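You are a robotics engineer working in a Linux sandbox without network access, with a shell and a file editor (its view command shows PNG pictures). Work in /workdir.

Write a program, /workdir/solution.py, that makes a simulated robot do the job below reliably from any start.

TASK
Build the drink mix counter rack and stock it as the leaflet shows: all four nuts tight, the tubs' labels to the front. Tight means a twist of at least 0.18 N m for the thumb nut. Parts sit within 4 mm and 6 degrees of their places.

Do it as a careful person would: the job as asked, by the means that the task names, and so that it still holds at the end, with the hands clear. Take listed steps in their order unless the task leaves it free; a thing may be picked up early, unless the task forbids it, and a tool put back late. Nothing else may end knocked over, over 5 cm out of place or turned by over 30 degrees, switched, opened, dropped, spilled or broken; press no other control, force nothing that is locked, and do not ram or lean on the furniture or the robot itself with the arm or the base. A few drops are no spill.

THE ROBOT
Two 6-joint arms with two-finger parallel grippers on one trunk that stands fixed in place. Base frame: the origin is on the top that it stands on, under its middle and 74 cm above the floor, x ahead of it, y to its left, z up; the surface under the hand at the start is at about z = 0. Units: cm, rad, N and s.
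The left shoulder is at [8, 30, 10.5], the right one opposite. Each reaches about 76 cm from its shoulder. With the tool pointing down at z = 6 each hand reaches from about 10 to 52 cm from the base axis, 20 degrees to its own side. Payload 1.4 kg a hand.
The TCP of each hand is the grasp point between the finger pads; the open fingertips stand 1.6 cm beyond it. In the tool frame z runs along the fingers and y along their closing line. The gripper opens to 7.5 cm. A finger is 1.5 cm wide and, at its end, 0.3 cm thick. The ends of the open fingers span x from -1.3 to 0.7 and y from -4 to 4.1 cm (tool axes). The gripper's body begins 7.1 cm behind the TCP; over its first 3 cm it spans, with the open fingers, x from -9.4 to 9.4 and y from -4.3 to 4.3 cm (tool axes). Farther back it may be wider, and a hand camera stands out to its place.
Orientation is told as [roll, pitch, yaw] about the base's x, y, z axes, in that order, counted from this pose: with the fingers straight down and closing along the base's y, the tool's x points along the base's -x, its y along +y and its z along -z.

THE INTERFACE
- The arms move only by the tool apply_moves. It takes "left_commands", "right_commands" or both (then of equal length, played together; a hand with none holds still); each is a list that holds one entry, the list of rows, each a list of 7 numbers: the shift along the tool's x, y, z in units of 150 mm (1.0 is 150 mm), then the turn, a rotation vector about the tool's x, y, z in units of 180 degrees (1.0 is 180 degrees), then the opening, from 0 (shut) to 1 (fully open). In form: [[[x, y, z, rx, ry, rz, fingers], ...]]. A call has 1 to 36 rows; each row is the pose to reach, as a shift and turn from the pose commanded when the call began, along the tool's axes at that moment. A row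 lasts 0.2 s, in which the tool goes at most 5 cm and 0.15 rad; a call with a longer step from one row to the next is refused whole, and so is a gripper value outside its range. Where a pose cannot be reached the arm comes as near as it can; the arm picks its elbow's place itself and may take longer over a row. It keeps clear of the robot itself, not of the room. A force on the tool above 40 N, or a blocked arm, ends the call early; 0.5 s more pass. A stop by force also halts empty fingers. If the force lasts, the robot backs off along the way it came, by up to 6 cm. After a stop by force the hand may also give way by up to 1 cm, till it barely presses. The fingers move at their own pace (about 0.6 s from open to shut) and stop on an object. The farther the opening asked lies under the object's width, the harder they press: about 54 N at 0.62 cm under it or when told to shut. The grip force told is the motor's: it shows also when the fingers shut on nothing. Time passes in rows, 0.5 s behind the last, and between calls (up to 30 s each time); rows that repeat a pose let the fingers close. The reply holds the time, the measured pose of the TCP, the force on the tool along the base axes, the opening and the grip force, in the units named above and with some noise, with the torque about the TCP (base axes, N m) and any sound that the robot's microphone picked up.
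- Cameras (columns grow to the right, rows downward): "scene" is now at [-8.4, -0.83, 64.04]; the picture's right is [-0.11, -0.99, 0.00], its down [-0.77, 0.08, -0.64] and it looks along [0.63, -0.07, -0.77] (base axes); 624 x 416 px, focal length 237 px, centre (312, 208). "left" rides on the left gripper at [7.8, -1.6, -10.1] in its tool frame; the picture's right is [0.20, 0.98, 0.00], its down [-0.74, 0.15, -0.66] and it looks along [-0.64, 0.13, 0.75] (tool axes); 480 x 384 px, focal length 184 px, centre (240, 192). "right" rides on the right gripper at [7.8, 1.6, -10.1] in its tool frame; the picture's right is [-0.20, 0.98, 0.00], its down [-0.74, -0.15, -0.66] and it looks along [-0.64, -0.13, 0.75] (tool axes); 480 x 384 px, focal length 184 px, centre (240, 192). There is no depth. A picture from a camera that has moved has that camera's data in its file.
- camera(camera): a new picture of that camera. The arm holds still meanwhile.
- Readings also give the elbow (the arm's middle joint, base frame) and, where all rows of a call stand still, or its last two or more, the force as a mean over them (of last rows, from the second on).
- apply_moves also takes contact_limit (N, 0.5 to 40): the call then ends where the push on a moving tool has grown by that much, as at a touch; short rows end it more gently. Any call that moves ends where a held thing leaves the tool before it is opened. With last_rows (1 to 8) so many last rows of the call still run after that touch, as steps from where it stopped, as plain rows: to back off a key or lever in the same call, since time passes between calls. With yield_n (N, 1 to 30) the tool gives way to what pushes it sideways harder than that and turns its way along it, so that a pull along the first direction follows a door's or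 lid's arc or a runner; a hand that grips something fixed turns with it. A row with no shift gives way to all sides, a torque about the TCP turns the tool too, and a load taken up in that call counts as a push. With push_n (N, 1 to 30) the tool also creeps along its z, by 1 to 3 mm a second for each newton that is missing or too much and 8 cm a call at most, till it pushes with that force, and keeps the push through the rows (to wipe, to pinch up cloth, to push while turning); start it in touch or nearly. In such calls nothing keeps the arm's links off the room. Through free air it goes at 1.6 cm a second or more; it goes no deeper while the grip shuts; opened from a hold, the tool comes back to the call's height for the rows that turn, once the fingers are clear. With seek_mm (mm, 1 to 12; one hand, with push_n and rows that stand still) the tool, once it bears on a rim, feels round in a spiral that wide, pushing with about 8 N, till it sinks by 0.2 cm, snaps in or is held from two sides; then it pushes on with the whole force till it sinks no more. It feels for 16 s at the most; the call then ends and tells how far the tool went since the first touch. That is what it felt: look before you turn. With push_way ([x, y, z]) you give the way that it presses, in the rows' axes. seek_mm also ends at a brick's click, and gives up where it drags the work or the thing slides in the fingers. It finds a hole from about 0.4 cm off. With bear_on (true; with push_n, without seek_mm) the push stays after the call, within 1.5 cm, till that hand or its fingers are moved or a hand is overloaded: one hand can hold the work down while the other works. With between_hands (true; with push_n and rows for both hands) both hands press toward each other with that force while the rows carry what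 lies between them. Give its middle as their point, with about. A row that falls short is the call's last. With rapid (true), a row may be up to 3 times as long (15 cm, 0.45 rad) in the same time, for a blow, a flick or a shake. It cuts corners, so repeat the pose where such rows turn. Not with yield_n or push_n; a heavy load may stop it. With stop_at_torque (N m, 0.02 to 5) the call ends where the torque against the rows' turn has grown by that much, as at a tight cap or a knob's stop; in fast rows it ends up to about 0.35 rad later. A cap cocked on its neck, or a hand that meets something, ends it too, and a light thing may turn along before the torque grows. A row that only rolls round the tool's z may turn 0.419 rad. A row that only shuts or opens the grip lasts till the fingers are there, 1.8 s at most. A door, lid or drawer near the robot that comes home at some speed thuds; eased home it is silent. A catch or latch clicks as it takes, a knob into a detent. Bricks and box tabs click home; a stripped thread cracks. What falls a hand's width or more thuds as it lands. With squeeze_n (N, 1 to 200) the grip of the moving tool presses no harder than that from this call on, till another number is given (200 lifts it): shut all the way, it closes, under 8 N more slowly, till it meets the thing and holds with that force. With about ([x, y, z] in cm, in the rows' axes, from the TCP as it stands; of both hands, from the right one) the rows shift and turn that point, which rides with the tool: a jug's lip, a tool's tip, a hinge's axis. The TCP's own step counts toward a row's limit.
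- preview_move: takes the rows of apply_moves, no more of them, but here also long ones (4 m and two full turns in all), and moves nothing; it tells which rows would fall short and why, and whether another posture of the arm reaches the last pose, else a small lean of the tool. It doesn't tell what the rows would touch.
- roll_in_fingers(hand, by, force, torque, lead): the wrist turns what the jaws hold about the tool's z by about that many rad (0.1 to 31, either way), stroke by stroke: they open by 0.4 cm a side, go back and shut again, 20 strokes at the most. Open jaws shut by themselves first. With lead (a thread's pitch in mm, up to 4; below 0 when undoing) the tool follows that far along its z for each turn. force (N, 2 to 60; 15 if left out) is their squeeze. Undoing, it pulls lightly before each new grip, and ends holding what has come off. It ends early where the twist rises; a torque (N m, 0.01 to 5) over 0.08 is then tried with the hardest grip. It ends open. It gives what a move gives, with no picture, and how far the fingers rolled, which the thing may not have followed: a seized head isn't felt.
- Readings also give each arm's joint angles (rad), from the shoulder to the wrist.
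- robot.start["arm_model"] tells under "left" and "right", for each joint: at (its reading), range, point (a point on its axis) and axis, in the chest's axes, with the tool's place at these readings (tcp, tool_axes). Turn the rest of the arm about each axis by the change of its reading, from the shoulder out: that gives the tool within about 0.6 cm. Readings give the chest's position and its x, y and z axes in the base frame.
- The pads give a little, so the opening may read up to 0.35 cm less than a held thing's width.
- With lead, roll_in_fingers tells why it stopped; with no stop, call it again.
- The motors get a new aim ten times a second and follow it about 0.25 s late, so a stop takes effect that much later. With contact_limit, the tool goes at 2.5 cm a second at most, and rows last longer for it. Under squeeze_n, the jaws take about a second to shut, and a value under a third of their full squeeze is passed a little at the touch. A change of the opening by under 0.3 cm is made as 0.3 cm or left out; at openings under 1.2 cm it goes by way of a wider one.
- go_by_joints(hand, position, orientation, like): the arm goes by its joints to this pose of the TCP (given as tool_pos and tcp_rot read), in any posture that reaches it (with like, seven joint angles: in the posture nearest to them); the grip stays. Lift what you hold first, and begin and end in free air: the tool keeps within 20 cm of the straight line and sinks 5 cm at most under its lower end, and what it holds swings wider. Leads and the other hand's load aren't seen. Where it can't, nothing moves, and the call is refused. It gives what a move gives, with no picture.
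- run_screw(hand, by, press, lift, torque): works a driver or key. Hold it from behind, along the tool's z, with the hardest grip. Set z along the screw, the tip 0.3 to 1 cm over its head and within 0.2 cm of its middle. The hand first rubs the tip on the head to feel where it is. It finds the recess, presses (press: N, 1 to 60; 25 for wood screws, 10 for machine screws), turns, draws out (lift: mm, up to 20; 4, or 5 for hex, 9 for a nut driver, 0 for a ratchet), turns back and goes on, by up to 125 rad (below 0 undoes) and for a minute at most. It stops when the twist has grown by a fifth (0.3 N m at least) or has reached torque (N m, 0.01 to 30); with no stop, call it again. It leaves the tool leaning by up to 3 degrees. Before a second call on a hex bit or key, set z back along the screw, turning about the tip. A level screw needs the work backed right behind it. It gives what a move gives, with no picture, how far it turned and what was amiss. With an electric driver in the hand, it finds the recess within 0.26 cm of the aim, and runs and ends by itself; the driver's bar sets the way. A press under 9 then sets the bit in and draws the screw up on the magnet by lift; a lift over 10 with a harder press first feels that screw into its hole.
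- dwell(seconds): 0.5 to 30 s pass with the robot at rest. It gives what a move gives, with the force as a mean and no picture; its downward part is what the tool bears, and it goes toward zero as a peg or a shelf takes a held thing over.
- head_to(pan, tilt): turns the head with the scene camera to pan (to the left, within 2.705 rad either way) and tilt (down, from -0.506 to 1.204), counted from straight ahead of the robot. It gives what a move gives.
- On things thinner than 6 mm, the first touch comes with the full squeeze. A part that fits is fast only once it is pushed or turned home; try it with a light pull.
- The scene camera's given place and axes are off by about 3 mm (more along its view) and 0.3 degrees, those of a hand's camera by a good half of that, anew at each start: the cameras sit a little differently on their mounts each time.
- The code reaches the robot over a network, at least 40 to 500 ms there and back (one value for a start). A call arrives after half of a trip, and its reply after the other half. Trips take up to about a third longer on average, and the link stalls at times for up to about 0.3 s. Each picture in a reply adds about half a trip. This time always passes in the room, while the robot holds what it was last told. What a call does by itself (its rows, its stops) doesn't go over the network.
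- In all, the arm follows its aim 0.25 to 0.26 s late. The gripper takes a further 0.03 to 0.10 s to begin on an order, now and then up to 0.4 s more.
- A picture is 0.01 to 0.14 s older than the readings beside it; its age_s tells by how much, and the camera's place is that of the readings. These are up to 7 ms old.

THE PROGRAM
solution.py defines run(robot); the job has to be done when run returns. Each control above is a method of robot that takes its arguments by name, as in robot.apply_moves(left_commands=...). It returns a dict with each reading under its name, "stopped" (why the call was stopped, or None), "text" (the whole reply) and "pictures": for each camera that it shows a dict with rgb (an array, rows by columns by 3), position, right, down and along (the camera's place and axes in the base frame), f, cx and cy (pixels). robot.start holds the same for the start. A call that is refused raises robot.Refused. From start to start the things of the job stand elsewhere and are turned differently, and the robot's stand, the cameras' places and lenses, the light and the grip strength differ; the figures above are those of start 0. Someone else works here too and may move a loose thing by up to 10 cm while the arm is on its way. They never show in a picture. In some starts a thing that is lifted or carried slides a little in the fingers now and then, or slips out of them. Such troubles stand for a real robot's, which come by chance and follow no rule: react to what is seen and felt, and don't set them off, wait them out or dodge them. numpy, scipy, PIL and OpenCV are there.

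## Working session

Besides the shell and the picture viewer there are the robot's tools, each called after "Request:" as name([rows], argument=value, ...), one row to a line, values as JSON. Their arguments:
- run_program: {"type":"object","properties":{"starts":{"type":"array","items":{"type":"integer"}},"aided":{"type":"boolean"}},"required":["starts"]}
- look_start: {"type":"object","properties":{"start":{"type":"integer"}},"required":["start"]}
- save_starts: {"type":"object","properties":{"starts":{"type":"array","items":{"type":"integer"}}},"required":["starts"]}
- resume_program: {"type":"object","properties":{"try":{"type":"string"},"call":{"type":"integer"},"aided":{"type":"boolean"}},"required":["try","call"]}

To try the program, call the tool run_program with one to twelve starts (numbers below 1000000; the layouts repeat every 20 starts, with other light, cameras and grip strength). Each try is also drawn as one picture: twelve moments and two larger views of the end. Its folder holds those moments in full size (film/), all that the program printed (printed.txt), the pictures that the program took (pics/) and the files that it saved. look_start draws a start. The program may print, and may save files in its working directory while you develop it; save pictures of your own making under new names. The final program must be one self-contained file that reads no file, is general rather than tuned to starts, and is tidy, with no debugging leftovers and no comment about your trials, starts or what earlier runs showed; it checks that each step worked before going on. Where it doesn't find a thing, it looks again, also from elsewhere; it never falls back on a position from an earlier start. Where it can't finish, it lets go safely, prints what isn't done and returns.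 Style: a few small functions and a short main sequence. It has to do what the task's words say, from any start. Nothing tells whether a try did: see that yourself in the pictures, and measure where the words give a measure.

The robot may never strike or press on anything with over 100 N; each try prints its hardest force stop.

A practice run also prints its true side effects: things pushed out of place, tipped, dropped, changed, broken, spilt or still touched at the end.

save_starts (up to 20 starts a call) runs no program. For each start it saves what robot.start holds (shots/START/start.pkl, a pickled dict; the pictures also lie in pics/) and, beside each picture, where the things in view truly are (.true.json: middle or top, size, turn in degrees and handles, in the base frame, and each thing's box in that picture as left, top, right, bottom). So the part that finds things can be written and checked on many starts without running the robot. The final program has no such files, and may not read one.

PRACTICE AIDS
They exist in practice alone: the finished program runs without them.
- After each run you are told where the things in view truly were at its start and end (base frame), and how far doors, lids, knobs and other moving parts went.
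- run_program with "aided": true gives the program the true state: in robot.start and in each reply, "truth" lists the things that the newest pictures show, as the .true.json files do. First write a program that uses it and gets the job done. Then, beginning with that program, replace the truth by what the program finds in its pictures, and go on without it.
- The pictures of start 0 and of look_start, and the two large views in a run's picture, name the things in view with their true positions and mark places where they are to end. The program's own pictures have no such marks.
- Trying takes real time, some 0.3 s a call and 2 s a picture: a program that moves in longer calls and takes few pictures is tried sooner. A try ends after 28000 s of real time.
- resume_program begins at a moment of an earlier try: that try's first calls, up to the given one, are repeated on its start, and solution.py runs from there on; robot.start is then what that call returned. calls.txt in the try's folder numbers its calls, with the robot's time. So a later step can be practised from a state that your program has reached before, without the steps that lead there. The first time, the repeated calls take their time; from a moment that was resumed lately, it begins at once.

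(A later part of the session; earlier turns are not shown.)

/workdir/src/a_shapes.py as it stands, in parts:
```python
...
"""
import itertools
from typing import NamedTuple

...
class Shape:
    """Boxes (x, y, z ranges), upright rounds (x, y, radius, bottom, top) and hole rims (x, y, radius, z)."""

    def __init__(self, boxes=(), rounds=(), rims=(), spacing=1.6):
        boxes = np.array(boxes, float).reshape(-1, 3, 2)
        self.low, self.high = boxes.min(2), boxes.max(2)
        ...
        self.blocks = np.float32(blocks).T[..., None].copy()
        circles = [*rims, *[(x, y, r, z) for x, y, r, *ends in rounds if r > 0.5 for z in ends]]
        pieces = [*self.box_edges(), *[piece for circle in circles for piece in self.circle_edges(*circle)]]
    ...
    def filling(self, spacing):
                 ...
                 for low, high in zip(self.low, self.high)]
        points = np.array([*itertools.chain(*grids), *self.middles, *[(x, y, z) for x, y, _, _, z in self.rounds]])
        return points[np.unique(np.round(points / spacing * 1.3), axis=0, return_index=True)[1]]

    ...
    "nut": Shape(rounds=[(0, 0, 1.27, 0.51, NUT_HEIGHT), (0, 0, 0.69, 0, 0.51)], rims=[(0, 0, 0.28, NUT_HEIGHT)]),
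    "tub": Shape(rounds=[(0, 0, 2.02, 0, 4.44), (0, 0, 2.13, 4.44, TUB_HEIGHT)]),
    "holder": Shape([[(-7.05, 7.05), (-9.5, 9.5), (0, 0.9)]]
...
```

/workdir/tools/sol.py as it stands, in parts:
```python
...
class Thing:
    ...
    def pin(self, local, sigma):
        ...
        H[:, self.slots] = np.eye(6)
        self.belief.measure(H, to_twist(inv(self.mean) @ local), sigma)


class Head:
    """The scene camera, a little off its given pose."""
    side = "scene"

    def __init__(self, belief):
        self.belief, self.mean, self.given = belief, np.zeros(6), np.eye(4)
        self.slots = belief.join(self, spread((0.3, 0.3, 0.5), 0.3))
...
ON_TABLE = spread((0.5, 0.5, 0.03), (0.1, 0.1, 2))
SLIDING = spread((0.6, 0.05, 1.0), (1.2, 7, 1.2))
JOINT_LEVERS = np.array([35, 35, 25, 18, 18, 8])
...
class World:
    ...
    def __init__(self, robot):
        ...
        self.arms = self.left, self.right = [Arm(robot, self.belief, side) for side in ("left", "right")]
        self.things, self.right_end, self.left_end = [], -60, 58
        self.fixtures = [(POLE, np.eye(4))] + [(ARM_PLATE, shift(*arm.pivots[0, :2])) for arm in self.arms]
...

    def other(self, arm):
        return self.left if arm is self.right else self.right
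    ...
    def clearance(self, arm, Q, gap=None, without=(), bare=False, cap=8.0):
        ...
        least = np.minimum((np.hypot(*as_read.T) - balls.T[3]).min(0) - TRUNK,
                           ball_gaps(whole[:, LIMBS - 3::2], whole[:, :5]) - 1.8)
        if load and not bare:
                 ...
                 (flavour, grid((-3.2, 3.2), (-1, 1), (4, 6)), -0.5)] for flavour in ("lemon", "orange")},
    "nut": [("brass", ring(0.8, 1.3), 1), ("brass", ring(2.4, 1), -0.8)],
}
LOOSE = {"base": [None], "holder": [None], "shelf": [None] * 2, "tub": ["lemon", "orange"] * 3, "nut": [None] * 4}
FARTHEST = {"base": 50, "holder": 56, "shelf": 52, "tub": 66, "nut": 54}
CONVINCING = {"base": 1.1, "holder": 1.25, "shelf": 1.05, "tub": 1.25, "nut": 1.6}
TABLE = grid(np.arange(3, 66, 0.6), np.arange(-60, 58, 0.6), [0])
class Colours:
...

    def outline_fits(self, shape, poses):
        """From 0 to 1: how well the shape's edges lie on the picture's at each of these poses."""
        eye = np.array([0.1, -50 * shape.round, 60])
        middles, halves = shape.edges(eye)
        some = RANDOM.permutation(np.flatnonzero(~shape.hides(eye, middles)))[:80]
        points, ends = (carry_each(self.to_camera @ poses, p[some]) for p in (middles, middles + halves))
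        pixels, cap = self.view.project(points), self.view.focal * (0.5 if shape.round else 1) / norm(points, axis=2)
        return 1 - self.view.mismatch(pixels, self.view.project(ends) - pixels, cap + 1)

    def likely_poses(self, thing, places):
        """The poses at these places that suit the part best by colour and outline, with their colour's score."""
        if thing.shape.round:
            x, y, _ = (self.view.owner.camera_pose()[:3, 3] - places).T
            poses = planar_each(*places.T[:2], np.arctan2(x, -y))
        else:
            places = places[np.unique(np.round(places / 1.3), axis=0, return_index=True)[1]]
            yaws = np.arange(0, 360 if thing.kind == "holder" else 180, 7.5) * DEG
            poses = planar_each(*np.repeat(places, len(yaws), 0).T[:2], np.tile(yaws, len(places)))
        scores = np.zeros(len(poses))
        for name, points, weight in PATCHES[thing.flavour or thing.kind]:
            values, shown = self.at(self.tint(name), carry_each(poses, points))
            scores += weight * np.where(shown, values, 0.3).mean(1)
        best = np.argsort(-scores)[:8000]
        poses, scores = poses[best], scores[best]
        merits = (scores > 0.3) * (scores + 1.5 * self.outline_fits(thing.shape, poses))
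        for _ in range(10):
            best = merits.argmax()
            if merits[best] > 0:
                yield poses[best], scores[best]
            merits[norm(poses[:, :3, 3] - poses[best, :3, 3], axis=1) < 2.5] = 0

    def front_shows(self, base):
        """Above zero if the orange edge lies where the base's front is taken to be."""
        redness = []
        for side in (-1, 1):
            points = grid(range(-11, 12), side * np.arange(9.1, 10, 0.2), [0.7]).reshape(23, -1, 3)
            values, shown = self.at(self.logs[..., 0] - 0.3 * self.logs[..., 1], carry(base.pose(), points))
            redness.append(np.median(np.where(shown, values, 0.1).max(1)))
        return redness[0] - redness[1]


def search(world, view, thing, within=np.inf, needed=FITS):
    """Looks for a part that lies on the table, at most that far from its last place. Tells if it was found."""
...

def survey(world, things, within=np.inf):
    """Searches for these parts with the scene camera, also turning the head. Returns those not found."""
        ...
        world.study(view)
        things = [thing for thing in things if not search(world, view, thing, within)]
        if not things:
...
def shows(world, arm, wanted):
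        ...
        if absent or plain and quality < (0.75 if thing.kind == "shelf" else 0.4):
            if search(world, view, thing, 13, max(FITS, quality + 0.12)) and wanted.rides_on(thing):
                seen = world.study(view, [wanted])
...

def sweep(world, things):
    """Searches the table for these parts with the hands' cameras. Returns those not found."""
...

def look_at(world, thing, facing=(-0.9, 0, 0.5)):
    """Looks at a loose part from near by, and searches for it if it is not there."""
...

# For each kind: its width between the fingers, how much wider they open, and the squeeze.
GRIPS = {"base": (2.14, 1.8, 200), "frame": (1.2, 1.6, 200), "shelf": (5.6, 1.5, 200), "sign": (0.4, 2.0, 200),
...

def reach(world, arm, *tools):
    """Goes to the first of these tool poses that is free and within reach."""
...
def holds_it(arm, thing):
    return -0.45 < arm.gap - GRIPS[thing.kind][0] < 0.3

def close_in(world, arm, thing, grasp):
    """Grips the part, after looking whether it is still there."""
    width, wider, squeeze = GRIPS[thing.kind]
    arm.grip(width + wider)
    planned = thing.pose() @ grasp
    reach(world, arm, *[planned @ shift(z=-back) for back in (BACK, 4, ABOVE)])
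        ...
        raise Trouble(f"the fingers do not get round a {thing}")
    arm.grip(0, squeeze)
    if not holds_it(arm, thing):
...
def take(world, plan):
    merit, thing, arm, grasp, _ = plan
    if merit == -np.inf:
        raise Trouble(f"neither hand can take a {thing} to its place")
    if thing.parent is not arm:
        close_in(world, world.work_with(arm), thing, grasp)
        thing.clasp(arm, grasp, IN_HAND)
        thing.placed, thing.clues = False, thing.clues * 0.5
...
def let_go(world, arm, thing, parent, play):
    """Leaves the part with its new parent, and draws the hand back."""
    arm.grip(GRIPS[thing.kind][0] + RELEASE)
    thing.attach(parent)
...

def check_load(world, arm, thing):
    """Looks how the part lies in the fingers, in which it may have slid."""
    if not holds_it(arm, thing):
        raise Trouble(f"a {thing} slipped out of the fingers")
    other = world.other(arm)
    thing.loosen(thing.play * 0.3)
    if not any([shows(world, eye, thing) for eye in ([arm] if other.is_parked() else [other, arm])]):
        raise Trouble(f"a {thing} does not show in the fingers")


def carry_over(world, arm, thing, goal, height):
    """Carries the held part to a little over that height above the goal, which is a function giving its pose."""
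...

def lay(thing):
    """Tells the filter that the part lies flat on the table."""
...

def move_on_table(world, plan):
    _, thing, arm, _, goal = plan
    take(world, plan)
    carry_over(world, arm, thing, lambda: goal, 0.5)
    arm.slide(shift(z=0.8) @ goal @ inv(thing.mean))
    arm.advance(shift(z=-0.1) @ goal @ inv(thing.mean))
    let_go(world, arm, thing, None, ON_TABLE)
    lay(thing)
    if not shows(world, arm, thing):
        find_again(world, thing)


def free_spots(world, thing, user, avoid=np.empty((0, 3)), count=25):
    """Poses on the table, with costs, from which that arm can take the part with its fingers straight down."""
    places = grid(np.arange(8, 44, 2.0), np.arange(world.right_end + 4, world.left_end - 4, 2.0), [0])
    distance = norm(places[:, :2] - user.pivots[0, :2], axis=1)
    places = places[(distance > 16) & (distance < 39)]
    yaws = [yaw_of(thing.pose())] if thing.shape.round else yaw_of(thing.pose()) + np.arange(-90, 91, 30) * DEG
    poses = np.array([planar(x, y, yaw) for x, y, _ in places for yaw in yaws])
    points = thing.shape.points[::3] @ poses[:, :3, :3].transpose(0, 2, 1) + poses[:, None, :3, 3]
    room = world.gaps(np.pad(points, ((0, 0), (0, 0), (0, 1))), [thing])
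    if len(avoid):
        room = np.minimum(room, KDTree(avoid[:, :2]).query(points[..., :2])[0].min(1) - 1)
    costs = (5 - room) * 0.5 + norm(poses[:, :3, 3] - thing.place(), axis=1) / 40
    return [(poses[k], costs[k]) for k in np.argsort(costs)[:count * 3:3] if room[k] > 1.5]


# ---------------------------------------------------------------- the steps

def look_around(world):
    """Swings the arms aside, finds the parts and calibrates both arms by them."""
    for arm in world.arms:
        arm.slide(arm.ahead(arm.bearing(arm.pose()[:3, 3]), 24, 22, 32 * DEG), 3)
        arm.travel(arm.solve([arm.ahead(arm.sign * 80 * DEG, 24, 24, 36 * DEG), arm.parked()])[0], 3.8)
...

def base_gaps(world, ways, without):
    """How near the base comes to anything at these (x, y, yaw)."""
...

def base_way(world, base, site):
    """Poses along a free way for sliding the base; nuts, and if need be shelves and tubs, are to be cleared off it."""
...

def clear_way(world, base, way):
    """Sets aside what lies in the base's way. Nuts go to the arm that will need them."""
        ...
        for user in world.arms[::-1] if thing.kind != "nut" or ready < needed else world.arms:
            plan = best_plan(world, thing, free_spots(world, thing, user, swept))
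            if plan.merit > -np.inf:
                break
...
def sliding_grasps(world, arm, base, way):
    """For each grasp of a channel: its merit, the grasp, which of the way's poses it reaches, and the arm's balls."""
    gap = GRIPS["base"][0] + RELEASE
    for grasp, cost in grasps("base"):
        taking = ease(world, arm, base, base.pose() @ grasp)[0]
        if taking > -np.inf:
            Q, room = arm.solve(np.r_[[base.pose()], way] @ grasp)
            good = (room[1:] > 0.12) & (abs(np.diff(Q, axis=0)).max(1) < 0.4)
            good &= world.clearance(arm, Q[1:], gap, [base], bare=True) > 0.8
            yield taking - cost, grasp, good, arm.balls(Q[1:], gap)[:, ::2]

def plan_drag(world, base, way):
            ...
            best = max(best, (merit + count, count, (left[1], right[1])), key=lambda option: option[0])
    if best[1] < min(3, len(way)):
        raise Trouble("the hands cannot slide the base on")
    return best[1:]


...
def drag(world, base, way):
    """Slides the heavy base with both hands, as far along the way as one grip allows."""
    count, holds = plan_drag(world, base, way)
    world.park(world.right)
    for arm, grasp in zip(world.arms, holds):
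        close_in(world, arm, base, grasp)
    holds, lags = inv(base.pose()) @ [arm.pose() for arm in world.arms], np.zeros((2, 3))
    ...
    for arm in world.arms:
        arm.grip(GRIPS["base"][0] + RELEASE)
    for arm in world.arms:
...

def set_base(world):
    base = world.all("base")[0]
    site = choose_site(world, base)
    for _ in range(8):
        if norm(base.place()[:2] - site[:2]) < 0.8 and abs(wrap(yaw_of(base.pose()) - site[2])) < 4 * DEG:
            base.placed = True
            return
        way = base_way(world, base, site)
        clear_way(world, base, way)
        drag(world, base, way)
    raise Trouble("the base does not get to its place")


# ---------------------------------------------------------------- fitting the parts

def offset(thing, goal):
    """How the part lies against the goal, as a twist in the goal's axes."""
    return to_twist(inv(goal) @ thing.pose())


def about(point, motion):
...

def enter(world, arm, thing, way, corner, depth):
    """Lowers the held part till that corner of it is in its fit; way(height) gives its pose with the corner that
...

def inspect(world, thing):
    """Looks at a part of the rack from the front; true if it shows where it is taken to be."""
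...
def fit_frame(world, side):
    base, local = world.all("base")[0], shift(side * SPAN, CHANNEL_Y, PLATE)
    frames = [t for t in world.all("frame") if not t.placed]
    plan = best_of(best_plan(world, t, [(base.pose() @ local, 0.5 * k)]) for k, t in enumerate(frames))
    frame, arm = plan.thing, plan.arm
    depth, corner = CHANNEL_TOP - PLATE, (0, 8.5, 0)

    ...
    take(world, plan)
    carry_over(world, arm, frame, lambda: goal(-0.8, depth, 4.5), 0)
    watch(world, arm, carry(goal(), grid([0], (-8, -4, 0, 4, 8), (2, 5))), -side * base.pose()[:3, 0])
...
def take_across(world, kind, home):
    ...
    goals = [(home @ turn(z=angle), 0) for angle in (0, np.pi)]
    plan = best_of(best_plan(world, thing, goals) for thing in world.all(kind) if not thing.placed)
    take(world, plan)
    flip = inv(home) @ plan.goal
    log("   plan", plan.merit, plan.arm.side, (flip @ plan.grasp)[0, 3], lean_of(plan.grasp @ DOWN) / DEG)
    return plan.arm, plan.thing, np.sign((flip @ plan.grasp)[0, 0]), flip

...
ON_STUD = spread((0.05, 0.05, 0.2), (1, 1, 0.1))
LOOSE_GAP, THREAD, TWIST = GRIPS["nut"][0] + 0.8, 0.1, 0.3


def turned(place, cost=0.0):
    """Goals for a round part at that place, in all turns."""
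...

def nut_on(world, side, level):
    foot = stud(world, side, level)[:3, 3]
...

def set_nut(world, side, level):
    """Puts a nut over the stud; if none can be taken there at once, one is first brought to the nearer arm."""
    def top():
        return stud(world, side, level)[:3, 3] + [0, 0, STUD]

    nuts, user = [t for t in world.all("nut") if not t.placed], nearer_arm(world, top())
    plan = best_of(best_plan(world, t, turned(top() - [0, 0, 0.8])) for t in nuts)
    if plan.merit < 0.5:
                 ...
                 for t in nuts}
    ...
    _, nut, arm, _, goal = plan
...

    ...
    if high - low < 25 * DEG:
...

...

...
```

```bash
cd /workdir && cp -r src /tmp/src_before_planner && cat > /tmp/e1.py <<'EOF'
exec(open('/workdir/tools/ed.py').read())
# ---- shapes
sub('a','import itertools\n','import functools\nimport itertools\n')
sub('a','''    """Boxes (x, y, z ranges), upright rounds (x, y, radius, bottom, top) and hole rims (x, y, radius, z)."""

    def __init__(self, boxes=(), rounds=(), rims=(), spacing=1.6):''','''    """Boxes (x, y, z ranges), upright rounds (x, y, radius, bottom, top) and hole rims (x, y, radius, z).
    At the height of the seam, the rounds' ends do not show as edges."""

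    def __init__(self, boxes=(), rounds=(), rims=(), seam=None, spacing=1.6):''')
sub('a','if r > 0.5 for z in ends]]','if r > 0.5 for z in ends if z != seam]]')
sub('a','(0, 0, 2.13, 4.44, TUB_HEIGHT)]),','(0, 0, 2.13, 4.44, TUB_HEIGHT)], seam=4.44),')
sub('a','''        points = np.array([*itertools.chain(*grids), *self.middles, *[(x, y, z) for x, y, _, _, z in self.rounds]])
''','''        walls = [(x + r * np.cos(a), y + r * np.sin(a), z) for x, y, r, *ends in self.rounds
                 for a in np.arange(8) * np.pi / 4 for z in np.linspace(*ends, 3)]
        points = np.array([*itertools.chain(*grids), *self.middles, *walls])
''')
s=open('/workdir/src/a_shapes.py').read()
s+='''
# The turns in which a part can lie on the table, first the usual one. A nut that is left at 104 degrees tips on.
RESTS = {"base": [turn()], "holder": [turn()], "shelf": [turn()], "sign": [],
         "frame": [turn(y=side * np.pi / 2) for side in (1, -1)],
         "nut": [turn(x=-tilt * DEG) for tilt in (0, 48.7, 90, 104, 180)], "tub": [turn(), turn(x=-88.6 * DEG)]}


def resting(shape, rest):
    return shift(z=-carry(rest, shape.middles)[:, 2].min()) @ rest


def upright(T):
    return lean_of(T) < 15 * DEG
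'''
open('/workdir/src/a_shapes.py','w').write(s)

# ---- world
sub('d','SLIDING = spread(','TUMBLED = spread(0.6, 9)\nSLIDING = spread(')
sub('d','self.things, self.right_end, self.left_end = [], -60, 58','self.things, self.right_end, self.left_end, self.troubles = [], -60, 58, 0')
sub('d','whole[:, :5]) - 1.8)','whole[:, :5]) - 2.6)')

# ---- finding
sub('e','''    "nut": [("brass", ring(0.8, 1.3), 1), ("brass", ring(2.4, 1), -0.8)],
''','''    "nut": [("brass", ring(0.8, 1.3), 1), ("brass", ring(2.4, 1), -0.8)],
    "frame": [("dark", np.r_[grid([0], range(-7, 9, 3), [0.9]), grid([0], [7.6], range(3, 19, 3)),
                             grid([0], [0.2], (3, 6, 9)), [(0, -7, 2.7), (0, -3, 2.7), (0, 4, 9.3)]], 1),
              ("dark", np.r_[grid([0], [4], (4, 6, 13, 17)), grid([0], (-4, 10.5), (7, 10))], -0.5)],
''')
sub('e','''FARTHEST = {"base": 50, "holder": 56, "shelf": 52, "tub": 66, "nut": 54}
CONVINCING = {"base": 1.1, "holder": 1.25, "shelf": 1.05, "tub": 1.25, "nut": 1.6}''','''FARTHEST = {"base": 50, "holder": 56, "shelf": 52, "tub": 66, "nut": 54, "frame": 60, "sign": 60}
CONVINCING = {"base": 1.1, "holder": 1.25, "shelf": 1.05, "tub": 1.25, "nut": 1.6, "frame": 1.25}''')
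cut('e','    def outline_fits(self','    def front_shows','''    def outline_fits(self, shape, poses):
        """From 0 to 1: how well the shape's edges lie on the picture's at each of these poses."""
        poses, fits = self.to_camera @ poses, np.zeros(len(poses))
        eyes = -np.einsum("nij,ni->nj", poses[:, :3, :3], poses[:, :3, 3])
        sides = np.round(1.5 * eyes / norm(eyes, axis=1, keepdims=True)) @ (1, 5, 25)
        for group in (sides == side for side in np.unique(sides)):
            eye = eyes[group].mean(0)
            middles, halves = shape.edges(eye)
            some = RANDOM.permutation(np.flatnonzero(~shape.hides(eye, middles)))[:80]
            points, ends = (carry_each(poses[group], p[some]) for p in (middles, middles + halves))
            pixels, cap = self.view.project(points), self.view.focal * (0.5 if shape.round else 1) / norm(points, axis=2)
            fits[group] = 1 - self.view.mismatch(pixels, self.view.project(ends) - pixels, cap + 1)
        return fits

    def poses_to_try(self, thing, places, rest):
        if thing.shape.round and abs(rest[2, 2]) > 0.99:
            x, y, _ = (self.view.owner.camera_pose()[:3, 3] - places).T
            yaws = np.arctan2(x, -y)
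        else:
            if thing.kind != "nut":
                places = places[np.unique(np.round(places / 1.3), axis=0, return_index=True)[1]]
            yaws = np.arange(0, 180 if thing.kind in ("base", "shelf") else 360, 15 if thing.shape.round else 7.5) * DEG
            places, yaws = np.repeat(places, len(yaws), 0), np.tile(yaws, len(places))
        poses = planar_each(*places.T[:2], yaws) @ resting(thing.shape, rest)
        poses[:, 2, 3] += places[:, 2]
        return poses

    def likely_poses(self, thing, places, rest):
        """The poses at these places that suit the part best by colour and outline, with their colour's score."""
        poses, scores = self.poses_to_try(thing, places, rest), 0
        for name, points, weight in PATCHES[thing.flavour or thing.kind]:
            values, shown = self.at(self.tint(name), carry_each(poses, points))
            scores += weight * np.where(shown, values, 0.3).mean(1)
        best = np.argsort(-scores)[:min(8000, (scores > 0.3).sum())]
        poses, scores = poses[best], scores[best]
        merits, marks = scores + 1.5 * self.outline_fits(thing.shape, poses), carry_each(poses, grid([0], [0], (0, 5)))
        for _ in range(10 if upright(rest) else 5):
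            if merits.any():
                best = merits.argmax()
                yield poses[best], scores[best]
                merits[norm(marks - marks[best], axis=2).max(1) < 2.5] = 0

''')
cut('e','def search(world','def survey(','''def free_places(world, thing, within, anyhow):
    """Where the part may lie: on the table, or if it may have fallen anyhow, on the other parts' floors too."""
    others = [t for t in world.things if not t.lost and not t.rides_on(thing)]
    floors = [carry(t.pose(), grid(*map(np.arange, t.shape.low[0, :2], t.shape.high[0, :2], (0.6, 0.6)),
                                   t.shape.high[0, 2:])) for t in others if anyhow and t.kind in ("base", "holder", "shelf")]
    places = np.concatenate([TABLE, *floors])
    places = places[(norm(places[:, :2] - thing.place()[:2], axis=1) < within) & (places[:, 0] < FARTHEST[thing.kind])]
    places = places[(world.right_end - 6 < places[:, 1]) & (places[:, 1] < world.left_end + 6)]
    for other in others:
        places = places[other.shape.distance(carry(inv(other.pose()), places + [0, 0, 1])) > 0.9]
    return places


def search(world, view, thing, within=np.inf, needed=FITS, anyhow=False):
    """Looks for a loose part at most that far from its last place; anyhow: it may have fallen. Tells if it was found."""
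    places, rests = free_places(world, thing, within, anyhow), RESTS[thing.kind][:None if anyhow else 1]
    colours, sight, belief = Colours(world, view), world.sight(view), world.belief
    group, yaw = [t for t in world.things if t.rides_on(thing)], yaw_of(thing.pose())
    before, results = (belief.means(), belief.cov.copy(), thing.parent, thing.missing), []
    for guess, score in [found for rest in rests if len(places) for found in colours.likely_poses(thing, places, rest)]:
        if results and score < max(results)[0] - 1.1:
            continue
        if thing.kind == "base" and np.cos(yaw_of(guess) - yaw) < 0:
            guess = guess @ turn(z=np.pi)
        thing.put(None, guess, ON_TABLE * [2, 2, 1, 1, 1, 2.5] if upright(guess) else TUMBLED)
        thing.missing = False
        if not upright(guess):
            thing.rest_on(carry(guess, thing.shape.middles)[:, 2].min())
        seen = fit(belief, sight, group, needed).get(thing)
        sure = seen and seen.fits and seen.count > 25 and score + seen.quality > CONVINCING[thing.kind] - 0.15 * anyhow
        alone = all(t is thing or t.lost or norm(t.place() - thing.place()) > 2 for t in world.all(thing.kind))
        if sure and alone:
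            results.append((score + seen.quality + 0.05 * upright(guess), len(results), belief.means(), belief.cov))
        belief.set_means(before[0])
        belief.cov, thing.parent, thing.missing = before[1].copy(), *before[2:]
    if results:
        *_, means, belief.cov = max(results)
        belief.set_means(means)
        thing.parent, thing.missing, thing.placed, thing.confirmed, thing.clues = None, False, False, False, 0.0
        thing.play = ON_TABLE if upright(thing.pose()) else TUMBLED
    return bool(results)


''')
sub('b','''class Head:
''','''class Head:
''')
sub('b','''        self.belief.measure(H, to_twist(inv(self.mean) @ local), sigma)
''','''        self.belief.measure(H, to_twist(inv(self.mean) @ local), sigma)

    def rest_on(self, floor):
        """Tells the filter that its lowest edge lies on a floor of that height; a frame may lean on something."""
        points = carry(self.pose(), self.shape.middles)
        lowest = points[points[:, 2].argmin()]
        H = np.r_[0, 0, 1, lowest[1], -lowest[0], 0] @ self.jacobian()
        self.belief.measure(H[None], [floor - lowest[2]], [0.1 if self.shape.round else 1.0])
''')
EOF
python3 /tmp/e1.py && cat > /tmp/e2.py <<'EOF'
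exec(open('/workdir/tools/ed.py').read())
cut('f','# For each kind: its width between the fingers','def reach(world','''class Grip(NamedTuple):
    """A part's least and greatest width between the fingers, their opening round it, and their squeeze."""
    least: float
    most: float
    opening: float
    squeeze: float = 200


GRIPS = {"base": Grip(2.14, 2.14, 3.9), "frame": Grip(1.2, 1.8, 2.8), "shelf": Grip(5.6, 5.6, 7.1),
         "sign": Grip(0.4, 0.4, 2.4), "nut": Grip(2.54, 2.54, 3.75), "tub": Grip(4.26, 4.26, 5.45, 25)}
BACK, ABOVE, RELEASE = 6.0, 2.5, 0.7
IN_HAND = spread((0.2, 0.08, 0.2), (1.2, 3, 1.2))
HAND_CORNERS = np.array([(0, 0, TIP, 1), (-10, 0, -6.3, 1), (9, 0, -10, 1), (0, 0, -30, 1)])
ALL_ROUND = np.arange(0, 360, 15)
AWKWARD, REGRASP = 3.2, 1.0


def touching(point, depth, yaw, pitch):
    """A tool pose whose fingertips reach that far past the point."""
    return pointing(point, yaw * DEG, pitch * DEG) @ shift(z=depth - TIP)


def unzip(pairs):
    return tuple(map(np.array, zip(*pairs)))


@functools.cache
def grasps(kind):
    """Tool poses in the part's frame, each with a cost. The steep ones are for parts that have fallen over."""
    pairs = itertools.product
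    if kind == "base":
        return [(touching((x, y, 2.05), 0.7, yaw, pitch), pitch / 60)
                for x, y, yaw, pitch in pairs((-SPAN, SPAN), (-6.5, 0, 7), (-90, 90), (0, 15, 30))]
    if kind == "frame":
        return ([(touching((0, 0.2, 8.6), 1.6, 90, pitch), abs(pitch - 30) / 60) for pitch in range(10, 55, 5)]
                + [(touching((0, 0.22, 5.6), 0.1, yaw, pitch), 2)
                   for yaw, pitch in pairs((0, 180), (-90, -70, -55, -50, 62, 68, 75, 90))])
    if kind == "shelf":
        return [(touching((side * 3, 0, 1.1), 0.8, 90 + side * 90, pitch), pitch / 60)
                for side, pitch in pairs((-1, 1), range(0, 40, 5))]
    if kind == "sign":
        return [(touching((side * x, 0, 6.2), 1.2, 90 + side * 90, pitch), x / 20 + pitch / 100)
                for side, x, pitch in pairs((-1, 1), (2, 4, 6), range(20, 55, 5))]
    if kind == "nut":
        return [(touching((0, 0, 1.1), 0.75 if abs(pitch) < 125 else 0.05, yaw, pitch), min(1.5, abs(pitch) / 40))
                for yaw, pitch in pairs(ALL_ROUND, range(-170, 181, 10))]
    return [(touching((0, 0, 5.4), 1.2, yaw, pitch), abs(pitch) / 100 + (not 0 <= pitch <= 50))
            for yaw, pitch in pairs(ALL_ROUND, range(-60, 71, 10))]


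def tool_efforts(world, arm, thing, tools, opening):
    """What it costs the arm to go to these tool poses, and to lift or draw back from them: 0 to 2, or inf."""
    costs, chosen = np.full(len(tools), np.inf), np.flatnonzero(arm.solve(tools)[1] > 0.01)
    if len(chosen):
        tools = tools[chosen]
        Q, room = arm.solve(np.stack([tools, shift(z=ABOVE) @ tools, tools @ shift(z=-ABOVE)], 1))
        clear = world.clearance(arm, Q, opening, [thing], bare=True, cap=1.0)
        room, clear = room.reshape(-1, 3).min(1), clear.reshape(-1, 3).min(1)
        costs[chosen] = np.where((room > 0.01) & (clear > 0), 2 - np.minimum(room / 0.25, 1) - clear, np.inf)
    return costs


def efforts(world, arm, thing, poses, holds, taking=True):
    """For each pose of the part and each hold, the arm's cost of taking or leaving it there."""
    poses, holds, grip = np.array(poses), np.array(holds), GRIPS[thing.kind]
    heights = np.einsum("ni,mij->nmj", poses[:, 2], holds)
    n, m = np.nonzero((abs(heights[..., 1]) < 0.25) & ((heights @ HAND_CORNERS.T).min(2) > 0))
    tools, costs = poses[n] @ holds[m], np.full(heights.shape[:2], np.inf)
    if len(tools):
        keys = np.round(tools.reshape(-1, 16) @ np.sqrt(np.arange(16) + np.pi), 7)
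        _, distinct, which = np.unique(keys, return_index=True, return_inverse=True)
        opening = grip.opening if taking else grip.most + RELEASE
        costs[n, m] = np.concatenate([tool_efforts(world, arm, thing, tools[some], opening)
                                      for some in np.array_split(distinct, len(distinct) // 500 + 1)])[which]
    return costs


class Plan(NamedTuple):
    cost: float
    thing: Thing
    arm: Arm = None
    grasp: np.ndarray = None
    goal: np.ndarray = None


def cheapest(plans):
    return min(plans, key=lambda plan: plan.cost)


def best_plan(world, thing, goals):
    """The cheapest plan for moving the part to one of the goals, which are (pose, cost). After troubles it varies."""
    plans, held = [Plan(np.inf, thing)], isinstance(thing.parent, Arm)
    holds, costs = unzip([(inv(thing.mean), 0)] if held else grasps(thing.kind))
    costs = costs + RANDOM.exponential(0.3 * world.troubles, len(costs))
    for arm in [] if not goals else [thing.parent] if held else world.arms:
        taking = costs if held else costs + efforts(world, arm, thing, [thing.pose()], holds)[0]
        usable, (poses, goal_costs) = np.isfinite(taking), unzip(goals)
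        if usable.any():
            totals = taking[usable] + efforts(world, arm, thing, poses, holds[usable], False) + goal_costs[:, None]
            goal, k = np.unravel_index(totals.argmin(), totals.shape)
            plans.append(Plan(totals[goal, k], thing, arm, holds[usable][k], poses[goal]))
    return cheapest(plans)


def lying_poses(thing):
    """The ways in which the part may be laid down at the origin: as usual, or if it has fallen over, anyhow."""
    T = thing.pose()
    spin = np.arctan2(-T[2, 0], -T[2, 1]) if thing.shape.round and abs(T[2, 2]) < 0.95 else 0
    return [turn(z=yaw * DEG) @ resting(thing.shape, rest) @ turn(z=spin) for yaw in ALL_ROUND
            for rest in RESTS[thing.kind] if upright(rest) or not upright(T)]


def free_spots(world, thing, users, avoid=()):
    """Poses on the table, with costs, at a few places within easy reach of each of these arms."""
    def costs_at(places, lyings):
        poses = np.array([shift(*place) for place in places])[:, None] @ lyings
        points = carry_each(poses.reshape(-1, 4, 4), thing.shape.points[::3])
        room = world.gaps(np.pad(points, ((0, 0), (0, 0), (0, 1))), [thing], 6.0)
        if len(avoid):
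            room = np.minimum(room, KDTree(avoid[:, :2]).query(points[..., :2])[0].min(1) - 1)
        crowding = np.where(room > 1.5, (6 - room) * 0.4, np.inf).reshape(len(places), -1)
        return poses, crowding + norm(places - thing.place(), axis=1)[:, None] / 60

    lyings, spots = np.array(lying_poses(thing)), []
    table = grid(np.arange(8, 44, 2.0), np.arange(world.right_end + 4, world.left_end - 4, 2.0), [0])
    for user in users if len(lyings) else ():
        places = table[abs(norm(table[:, :2] - user.pivots[0, :2], axis=1) - 30) < 10]
        costs = costs_at(places, lyings[:1] if thing.shape.round else lyings[::5])[1].min(1)
        for _ in range(6):
            best = places[[costs.argmin()]]
            spots += [spot for spot in zip(*(part[0] for part in costs_at(best, lyings))) if spot[1] < np.inf]
            costs[norm(places - best, axis=1) < 7] += 10
    return spots


def stages(world, thing, goals):
    """Poses on the table, each with the cost of getting the part on from there to a goal, by further regrasps too."""
    spots = free_spots(world, thing, world.arms)
    if not spots:
        return []
    (poses, costs), (ends, end_costs), (holds, hold_costs) = map(unzip, (spots, goals, grasps(thing.kind)))
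    there = np.array([efforts(world, arm, thing, poses, holds) for arm in world.arms])
    onward = np.array([(efforts(world, arm, thing, ends, holds, False) + end_costs[:, None]).min(0) for arm in world.arms])
    for _ in range(4):
        values = costs + REGRASP + (there + (onward + hold_costs)[:, None]).min((0, 2))
        onward = np.minimum(onward, (there + values[:, None]).min(1))
    return [stage for stage in zip(poses, values) if stage[1] < np.inf]


''')
sub('f','''    return -0.45 < arm.gap - GRIPS[thing.kind][0] < 0.3''','''    return GRIPS[thing.kind].least - 0.45 < arm.gap < GRIPS[thing.kind].most + 0.3''')
sub('f','''    width, wider, squeeze = GRIPS[thing.kind]
    arm.grip(width + wider)
''','''    arm.grip(GRIPS[thing.kind].opening)
''')
sub('f','arm.grip(0, squeeze)','arm.grip(0, GRIPS[thing.kind].squeeze)')
sub('f','''    merit, thing, arm, grasp, _ = plan
    if merit == -np.inf:
        raise Trouble(f"neither hand can take a {thing} to its place")
    if thing.parent is not arm:
        close_in(world, world.work_with(arm), thing, grasp)
''','''    cost, thing, arm, grasp, _ = plan
    if cost == np.inf:
        raise Trouble(f"neither hand can take a {thing} to its place")
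    if thing.parent is not world.work_with(arm):
        close_in(world, arm, thing, grasp)
''')
sub('f','arm.grip(GRIPS[thing.kind][0] + RELEASE)','arm.grip(max(GRIPS[thing.kind].least, arm.gap) + RELEASE)')
cut('f','def check_load(','def carry_over','''def check_load(world, arm, thing):
    """Feels whether the part is still in the fingers and looks how it lies there. Tells if it showed."""
    if not holds_it(arm, thing):
        raise Trouble(f"a {thing} slipped out of the fingers")
    other = world.other(arm)
    thing.loosen(thing.play * 0.3)
    return any([shows(world, eye, thing) for eye in ([arm] if other.is_parked() else [other, arm])])


''')
cut('f','def lay(thing)',None,'''def move_on_table(world, plan):
    _, thing, arm, _, goal = plan
    take(world, plan)
    carry_over(world, arm, thing, lambda: goal, 0.5)
    arm.slide(shift(z=0.8) @ goal @ inv(thing.mean))
    arm.advance(shift(z=-0.1) @ goal @ inv(thing.mean))
    let_go(world, arm, thing, None, ON_TABLE)
    if upright(goal):
        thing.loosen(spread(0.1, 1))
        thing.pin(planar(*thing.place()[:2], yaw_of(thing.pose())), spread((99, 99, 0.03), (0.1, 0.1, 999)))
    if not upright(goal) or not shows(world, arm, thing):
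        find_again(world, thing)


def pick(world, things, goals):
    """Takes one of these parts so that it can be set at one of the goals. If need be it is first laid down
    elsewhere or otherwise turned."""
    things = [t for t in things if isinstance(t.parent, Arm)] or things
    plan = cheapest(best_plan(world, thing, goals) for thing in things)
    for _ in range(5):
        if plan.cost < AWKWARD:
            break
        staging = cheapest(best_plan(world, thing, stages(world, thing, goals)) for thing in things)
        log("   plan", round(plan.cost, 2), "staging", round(staging.cost, 2), staging.arm and (staging.arm.side, staging.goal[:3, 3], round(lean_of(staging.goal) / DEG)))
        if staging.cost >= plan.cost:
            break
        move_on_table(world, staging)
        things = [staging.thing]
        plan = best_plan(world, staging.thing, goals)
    log("   plan", round(plan.cost, 2), plan.arm and (plan.arm.side, round(lean_of(plan.grasp @ DOWN) / DEG)))
    take(world, plan)
    return plan
''')
# looking again
sub('f','''            if search(world, view, thing, 13, max(FITS, quality + 0.12)) and wanted.rides_on(thing):''','''            anyhow = not upright(thing.pose()) or thing.place()[2] > 0.3
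            if search(world, view, thing, 13, max(FITS, quality + 0.12), anyhow) and wanted.rides_on(thing):''')
cut('f','def sweep(world','def look_at','''def search_near(world, place, things, within=np.inf, anyhow=False, distance=30):
    """Searches for these parts with a hand's camera over that place. Returns those not found."""
    arm = world.work_with(nearer_arm(world, place))
    go_and_see(world, arm, place * [1, 1, 0] + ring(distance / 5, 1.5), distance)
    view = world.view(arm)
    world.study(view)
    return [thing for thing in things if not search(world, view, thing, within, anyhow=anyhow)]


def sweep(world, things, anyhow=False):
    """Searches the whole table for these parts with the hands' cameras. Returns those not found."""
    for place in grid((16, 42), (20, 38, 0, -20, -40), [0]):
        if things and world.right_end < place[1] < world.left_end:
            things = search_near(world, place, things, anyhow=anyhow)
    return things


def find_again(world, thing):
    """Looks for a part that is not where it was: near by, then from the head, then everywhere."""
    thing = thing.parent if isinstance(thing.parent, Thing) and thing.parent.kind == "holder" else thing
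    thing.attach(None)
    thing.missing, anyhow = True, thing.kind not in ("base", "holder")
    if search_near(world, thing.place(), [thing], 16, anyhow):
        world.park(nearer_arm(world, thing.place()))
        if survey(world, [thing], anyhow) and sweep(world, [thing], anyhow):
            raise Trouble(f"a {thing} is not to be found")
    if thing.shape.round:
        search_near(world, thing.place(), [thing], 3.5, anyhow, 17)


''')
sub('e','def survey(world, things, within=np.inf):','def survey(world, things, anyhow=False):')
sub('e','if not search(world, view, thing, within)]','if not search(world, view, thing, anyhow=anyhow)]')

# ---- steps
sub('g','''            plan = best_plan(world, thing, free_spots(world, thing, user, swept))
            if plan.merit > -np.inf:''','''            plan = best_plan(world, thing, free_spots(world, thing, [user], swept))
            if plan.cost < np.inf:''')
sub('g','''    gap = GRIPS["base"][0] + RELEASE
    for grasp, cost in grasps("base"):
        taking = ease(world, arm, base, base.pose() @ grasp)[0]
        if taking > -np.inf:
''','''    gap, (holds, costs) = GRIPS["base"].most + RELEASE, unzip(grasps("base"))
    for grasp, cost in zip(holds, costs + efforts(world, arm, base, [base.pose()], holds)[0]):
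        if cost < np.inf:
''')
sub('g','yield taking - cost, grasp','yield -cost, grasp')
sub('g','arm.grip(GRIPS["base"][0] + RELEASE)','arm.grip(GRIPS["base"].most + RELEASE)')
EOF
python3 /tmp/e2.py
```

```text
(no output)
```

```bash
cd /workdir && cat > /tmp/e3.py <<'EOF'
exec(open('/workdir/tools/ed.py').read())
cut('g','def base_way(','def clear_way','''def base_way(world, base, site, detour=False):
    """Poses along a free way for sliding the base, with a random detour if asked. Nuts, and if need be shelves and
    tubs, are to be cleared off it."""
    start = np.r_[base.place()[:2], site[2] + wrap(yaw_of(base.pose()) - site[2])]
    nodes = between_rows(start, site, RANDOM.random(1000)) + RANDOM.normal(size=(1000, 3)) * [4, 5, 0.25]
    for kinds in (["nut"], ["nut", "shelf"], ["nut", "shelf", "tub"]):
        gaps = functools.partial(base_gaps, world, without=[t for t in world.things if t.kind in kinds or t is base])
        if gaps([site])[0] > 0.8:
            stops = [start, *nodes[gaps(nodes) > 1.5][:int(detour)], site]
            legs = [WayFinder(a, b, BASE_LEVERS, gaps, 1.8).find(lambda: nodes) for a, b in itertools.pairwise(stops)]
            if all(leg is not None for leg in legs):
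                return np.array([planar(*way) for leg in legs for a, b in itertools.pairwise(leg)
                                 for way in np.linspace(a, b, int(norm((b - a) * BASE_LEVERS)) + 2)[1:]])
    raise Trouble("there is no free way for the base")


''')
sub('g','''def base_gaps(''','''BASE_LEVERS = np.array([1, 1, 14])


def base_gaps(''')
sub('g','''    if best[1] < min(3, len(way)):
        raise Trouble("the hands cannot slide the base on")
    return best[1:]
''','''    return best[1:]
''')
sub('g','''    count, holds = plan_drag(world, base, way)
''','''    count, holds = plan_drag(world, base, way)
    if count < min(3, len(way)):
        raise Trouble("the hands cannot slide the base on")
''')
cut('g','def set_base(',None,'''def set_base(world):
    """Slides the base to where the rack can be built."""
    def rest_of(way):
        count = plan_drag(world, base, way)[0]
        return norm(to_twist(inv(way[-1]) @ way[count - 1])[[0, 1, 5]] * BASE_LEVERS) if count > 2 else np.inf

    base = world.all("base")[0]
    site = choose_site(world, base)
    for _ in range(10):
        if norm(base.place()[:2] - site[:2]) < 0.8 and abs(wrap(yaw_of(base.pose()) - site[2])) < 4 * DEG:
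            base.placed = True
            return
        way = base_way(world, base, site)
        clear_way(world, base, way)
        if plan_drag(world, base, way)[0] < min(10, len(way)):
            way = min([way, *[base_way(world, base, site, True) for _ in range(12)]], key=rest_of)
            clear_way(world, base, way)
        drag(world, base, way)
    raise Trouble("the base does not get to its place")
''')

# ---- building
cut('h','def enter(','def inspect','''def follow_load(world, arm, thing):
    """Makes sure that the held part shows, if need be to the other hand."""
    if not check_load(world, arm, thing):
        go_and_see(world, world.other(arm), top_of(thing), 20, 3)
        if not check_load(world, arm, thing):
            raise Trouble(f"a {thing} does not show in the fingers")


def enter(world, arm, thing, way, corner, depth, enough=0.3):
    """Lowers the held part till that corner of it is deep enough in its fit; way(height) gives its pose with the
    corner that high above the rim. Where it lands on the rim, it is lifted and aimed anew."""
    def tool(height):
        return way(height) @ inv(thing.mean)

    def miss():
        return carry(thing.pose(), corner) - carry(way(0), corner)

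    for _ in range(8):
        arm.slide(tool(0.6))
        follow_load(world, arm, thing)
        arm.settle(tool(0.35), 0.1)
        log("   hover", miss(), offset(thing, way(0)) / spread(1, 1))
        arm.advance(tool(-depth))
        follow_load(world, arm, thing)
        log("   down ", miss(), offset(thing, way(0)) / spread(1, 1))
        if miss()[2] < -enough:
            return
        arm.advance(way(0.5) @ inv(way(0)) @ arm.pose())
    raise Trouble(f"a {thing} does not go in")


def leave(world, arm, thing, goal, play):
    """Lets go of a part of the rack, and looks whether it stays at its place."""
    base, other = world.all("base")[0], world.other(arm)
    let_go(world, arm, thing, base, play)
    thing.put(base, inv(base.pose()) @ goal, play * 2)
    seen = not other.is_parked() and shows(world, other, thing) or shows(world, arm, thing)
    log("   end  ", offset(thing, goal) / spread(1, 1), seen)
    if not seen and not inspect(world, thing):
        thing.missing = True
        raise Trouble(f"a {thing} is not at its place")
    check_place(thing, goal)


def check_place(thing, goal):
    miss, (aside, above) = offset(thing, goal), {"nut": (0.5, 0.7), "tub": (0.32, 0.3)}.get(thing.kind, (0.5, 0.3))
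    thing.placed = norm(miss[:2]) < aside and abs(miss[2]) < above and norm(miss[3:]) < 4 * DEG
    if not thing.placed:
        raise Trouble(f"a {thing} does not sit right")


''')
sub('h','''    frames = [t for t in world.all("frame") if not t.placed]
    plan = best_of(best_plan(world, t, [(base.pose() @ local, 0.5 * k)]) for k, t in enumerate(frames))
    frame, arm = plan.thing, plan.arm
''','''    _, frame, arm, _, _ = pick(world, world.loose("frame")[:1], [(base.pose() @ local, 0)])
''')
sub('h','''    take(world, plan)
    carry_over(world, arm, frame,''','''    carry_over(world, arm, frame,''')
sub('h','''    plan = best_of(best_plan(world, thing, goals) for thing in world.all(kind) if not thing.placed)
    take(world, plan)
    flip = inv(home) @ plan.goal
    log("   plan", plan.merit, plan.arm.side, (flip @ plan.grasp)[0, 3], lean_of(plan.grasp @ DOWN) / DEG)
''','''    plan = pick(world, world.loose(kind), goals)
    flip = inv(home) @ plan.goal
''')
sub('d','''    def other(self, arm):''','''    def loose(self, kind, flavour=None):
        return [t for t in self.all(kind, flavour) if not t.placed]

    def other(self, arm):''')

# ---- nuts
sub('i','GRIPS["nut"][0] + 0.8, 0.1, 0.3','GRIPS["nut"].most + 0.8, 0.1, 0.36')
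cut('i','def turned(','def nut_on','')
cut('i','def set_nut(','def nut_tool','''def set_nut(world, side, level):
    """Puts a nut over the stud."""
    def way(height, yaw):
        return shift(*stud(world, side, level)[:3, 3]) @ planar(0, 0, yaw, STUD + height)

    _, nut, arm, _, goal = pick(world, world.loose("nut"), [(way(-0.8, yaw * DEG), 0) for yaw in ALL_ROUND])
    way = functools.partial(way, yaw=yaw_of(goal))
    carry_over(world, arm, nut, lambda: way(0), 0)
    enter(world, arm, nut, way, (0, 0, 0), 0.9, 0.55)
    leave(world, arm, nut, way(-0.75), ON_STUD)


''')
sub('i','''        good &= (room > 0.02) & (world.clearance(arm, Q, LOOSE_GAP, [nut], bare=True) > 0.25)
''','''        good &= (room > 0.02) & (world.clearance(arm, Q, LOOSE_GAP, [nut], bare=True) > 0.25)
        good &= world.clearance(arm, Q, LOOSE_GAP, [nut, *world.all("shelf")], bare=True) > 0.9
''')
sub('i','gap - GRIPS["nut"][0]','gap - GRIPS["nut"].most')

# ---- tubs
cut('j','def staging_plan','def stock','')
cut('j','    tubs = [t for t in world.all("tub", STOCK','    carry_over(','''    tubs = world.loose("tub", STOCK[level])
    tubs = [t for t in tubs if norm(t.place() - goal[:3, 3]) < 2] or tubs
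    for tub in tubs:
        find_label(world, tub)
    _, tub, arm, _, _ = pick(world, tubs, [(goal, 0)])
''')
sub('k','free_spots(world, thing, thing.parent)','free_spots(world, thing, [thing.parent])')
sub('k','''    for tries in range(6):
        try:
            if tries:
''','''    for world.troubles in range(7):
        try:
            if world.troubles:
''')
sub('dev/dev.py',"    for a in world.arms: a.friction","    world.troubles = 0\n    for a in world.arms: a.friction")
sub('dev/dev.py','fit_sign stock recover"','fit_sign stock recover search_near"')
s=open('dev/x9.py').read()
s=s[s.index('def dare'):].replace('''                if os.getcwd().endswith("0") and level == "lower" and side == -1 and not STATE.get("fails"): twist_test(w, side, level)
''','')
open('dev/x9.py','w').write(s)
EOF
python3 /tmp/e3.py; grep -n "GRIPS\[[^]]*\]\[" src/*.py; grep -n "best_of\|\.merit\|ease(" src/*.py
cat > tools/dry.py <<'EOF'
"""Dry run: perfect perception and execution, to test planning on a saved start."""
import sys,pickle,time,glob,json,os
exec(open('/workdir/tools/sol.py').read())
N=int(sys.argv[1]); VERB=len(sys.argv)>2
start=pickle.load(open(f'/workdir/shots/{N}/start.pkl','rb'))
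truth=json.load(open(glob.glob(f'/workdir/shots/{N}/pics/*scene*.true.json')[0]))
truth=truth if isinstance(truth,list) else truth.get('things',truth)
class Refused(Exception): pass
class R: pass
R.start=start; R.Refused=Refused
T0=time.time(); ROWS=[0]; EV=[]
def log(*a):
    s=' '.join(map(str,a))
    if VERB: print(f'{time.time()-T0:.0f}',s)
    if s.startswith(('TROUBLE','drag','move_on_table')) or 'plan' in s: EV.append(s)
w=World(R)
rng=np.random.default_rng(N+100)
for a in w.arms:
    a.mean[:3]=np.array([1.4,.35*a.sign,-.3])+rng.normal(size=3)*.3; a.mean[3:6]=rng.normal(size=3)*.5*DEG
    a.mean[12:18]=np.array([0,0,0,2,0,0])*DEG+rng.normal(size=6)*np.array([.6,.6,.6,1.5,1.5,4])*DEG
parts=expect_parts(w)
for k,fl,T,e in truth_list(truth):
    t=next((t for t in parts if t.kind==k and t.flavour==fl and t.missing),None)
    if t: t.mean=planar(*T[:2,3],yaw_of(T)); t.missing=False; t.confirmed=True
if w.all('holder')[0].missing or any(t.missing for t in parts): print('missing',[str(t) for t in parts if t.missing])
h=w.all('holder')[0]
sg=[T for k,fl,T,e in truth_list(truth) if k=='sign']
if sg and carry(inv(h.mean),sg[0][:3,3])[0]>0: h.mean=h.mean@turn(z=np.pi)
for t in parts:
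    if t.missing: t.missing=False; t.mean=planar(22+rng.random()*8,30+rng.random()*6,0)
w.fence()
def move(aims,**o):
    for a,rows in aims.items(): a.q=np.array(rows[-1])-0; a.lead=np.zeros(6); ROWS[0]+=len(rows)+3
def follow(self,path,free=True,**o):
    self.q=np.array(path[-1]); ROWS[0]+=len(path)+3
Arm.follow=follow
def grip(self,gap,force=200):
    self.opening=min(gap,FULL_GAP); self.gap=self.opening; ROWS[0]+=5
    if gap==0:
        t=min(w.things,key=lambda t:t.shape.distance(carry(inv(t.pose()),[self.pose()[:3,3]+self.pose()[:3,2]]))[0]); self.gap=GRIPS[t.kind].least
Arm.grip=grip
holds_it=lambda a,t:True
shows=lambda w,a,t:True
label_doubt=lambda t:0
def search_near(w,place,things,*a):
    for t in things: t.missing=False
    return []
def drag(w,base,way):
    count,holds=plan_drag(w,base,way); log('drag',count,'of',len(way))
    if count<min(3,len(way)): raise Trouble('the hands cannot slide the base on')
    w.park(w.right)
    for arm,g in zip(w.arms,holds): close_in(w,arm,base,g)
    base.put(None,way[count-1]@planar(*rng.normal(size=3)*[.3,.3,.02]),ON_TABLE)
    for arm,g in zip(w.arms,holds):
        arm.q=arm.solve(base.pose()@g)[0][0]; arm.grip(2.84)
    for arm in w.arms: back_off(w,arm)
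def fit_nut(w,side,level):
    if not nut_on(w,side,level): set_nut(w,side,level)
    nut=nut_on(w,side,level); foot=stud(w,side,level)[:3,3]
    ranges={arm:free_turn(w,arm,nut,foot) for arm in w.arms}; arm=max(ranges,key=lambda a:np.ptp(ranges[a])); low,high=ranges[arm]
    log('   plan turn',arm.side,round((high-low)/DEG))
    if high-low<25*DEG: raise Trouble('neither hand can turn a nut')
    w.work_with(arm).grip(LOOSE_GAP); reach(w,arm,*[nut_tool(foot,high,t) for t in (3,2.3)])
    arm.advance(nut_tool(foot,high)); nut.mean=nut.mean@shift(z=-.55); back_off(w,arm)
for a in w.arms: a.q=a.solve(a.parked())[0][0]
out=[]
try:
    for step,*args in [(set_base,),(fit_frame,1),(fit_frame,-1),(fit_shelf,'lower'),(fit_shelf,'upper'),*[(fit_nut,s,l) for l in STEPS for s in (1,-1)],(fit_sign,),*[(stock,l,p) for l in STOCK for p in (0,1,-1)]]:
        EV.clear(); attempt(w,step,*args)
        out.append(step.__name__.replace('fit_','')[:2]+''.join('D' if e.startswith('drag') else 'm' if e.startswith('move_on') else '!' if e.startswith('TROUBLE') else '' for e in EV)+''.join(':'+e.split()[-1] for e in EV if 'plan turn' in e))
        for e in dict.fromkeys(EV):
            if e.startswith('TROUBLE'): print('  ',N,args,e)
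    for arm in w.arms: w.park(arm)
except Trouble as e:
    print('  FAIL',N,step.__name__,args,e); os.makedirs('/tmp/dry',exist_ok=True); os.chdir('/tmp/dry'); R.start=start; checkpoint(w,f'dry{N}')
b=w.all('base')[0]
print(N,f'cpu {time.time()-T0:.0f} rows {ROWS[0]*.2:.0f}s',b.place()[:2].round(),round(yaw_of(b.pose())/DEG),' '.join(out))
EOF
tools/build.sh dev/dev.py dev/x9.py; ls shots | tr '\n' ' '; export OMP_NUM_THREADS=1 OPENBLAS_NUM_THREADS=1; (timeout 550 python3 tools/dry.py 5 > /tmp/d5.txt 2>&1 &  timeout 550 python3 tools/dry.py 10 > /tmp/d10.txt 2>&1; wait); tail -n 12 /tmp/d5.txt /tmp/d10.txt
```

```text
0 1 10 11 12 13 14 15 16 17 18 19 2 3 4 5 6 7 8 9 ==> /tmp/d5.txt <==
missing ['holder']
   5 [1] TROUBLE fit_frame the right hand finds no place to look from
  FAIL 5 fit_nut [-1, 'upper'] neither hand can take a nut to its place
checkpoint dry5 0 0
5 cpu 22 rows 530s [21. -2.] -90 semmDDD fr! fr sh sh nu:80 nu:40 nu:50

==> /tmp/d10.txt <==
missing ['holder']
  FAIL 10 set_base [] neither hand can take a shelf to its place
checkpoint dry10 0 0
10 cpu 4 rows 0s [25. 14.] 9 
```

```bash
cd /workdir && python3 - <<'EOF'
import json,glob
t=json.load(open(glob.glob('/workdir/shots/5/pics/*scene*.true.json')[0]))
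for e in t:
    if 'tub' not in e['name'] and 'nut' not in e['name']: print({k:e[k] for k in e if k in('name','centre','yaw','size')})
EOF
python3 - <<'EOF'
exec(open('/workdir/tools/ld.py').read())
w=load('/workdir/runs/038_start105/state_look.pkl')
for t in w.things:
    if t.kind in('holder','frame','sign'): print(t,t.place(),yaw_of(t.pose())/DEG)
EOF
```

```text
holder [37.09 14.27  0.01] -85.25976023383821
frame [37.5   9.04  1.02] -85.34601408439332
frame [37.07 14.26  1.02] -85.26437793362568
sign [36.61 19.48  0.99] 4.776525359041795Traceback (most recent call last):
  File "<stdin>", line 4, in <module>
TypeError: string indices must be integers, not 'str'
```

```bash
cd /workdir && python3 - <<'EOF'
import json,glob
t=json.load(open(glob.glob('/workdir/shots/5/pics/*scene*.true.json')[0]))
print(t.keys())
for e in t['things']:
    if 'tub' not in e['name'] and 'nut' not in e['name']: print({k:e[k] for k in e if k in('name','centre','yaw','size')})
EOF
```

```text
dict_keys(['time_s', 'things'])
{'name': 'counter rack base', 'centre': [26.1, -13.4, 1.3], 'size': [25.0, 19.5, 2.6], 'yaw': 97.0}
{'name': 'side frame', 'centre': [36.5, 14.3, 10.7], 'size': [1.2, 17.0, 19.4], 'yaw': -85.0}
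{'name': 'side frame', 'centre': [36.9, 9.1, 10.7], 'size': [1.2, 17.0, 19.4], 'yaw': -85.0}
{'name': 'header sign', 'centre': [36.1, 19.4, 4.6], 'size': [25.0, 0.4, 7.2], 'yaw': 5.0}
{'name': 'small shelf', 'centre': [26.4, -32.5, 0.9], 'size': [25.0, 5.6, 1.8], 'yaw': 1.0}
{'name': 'small shelf', 'centre': [22.6, -41.7, 0.9], 'size': [25.0, 5.6, 1.8], 'yaw': 6.0}
```

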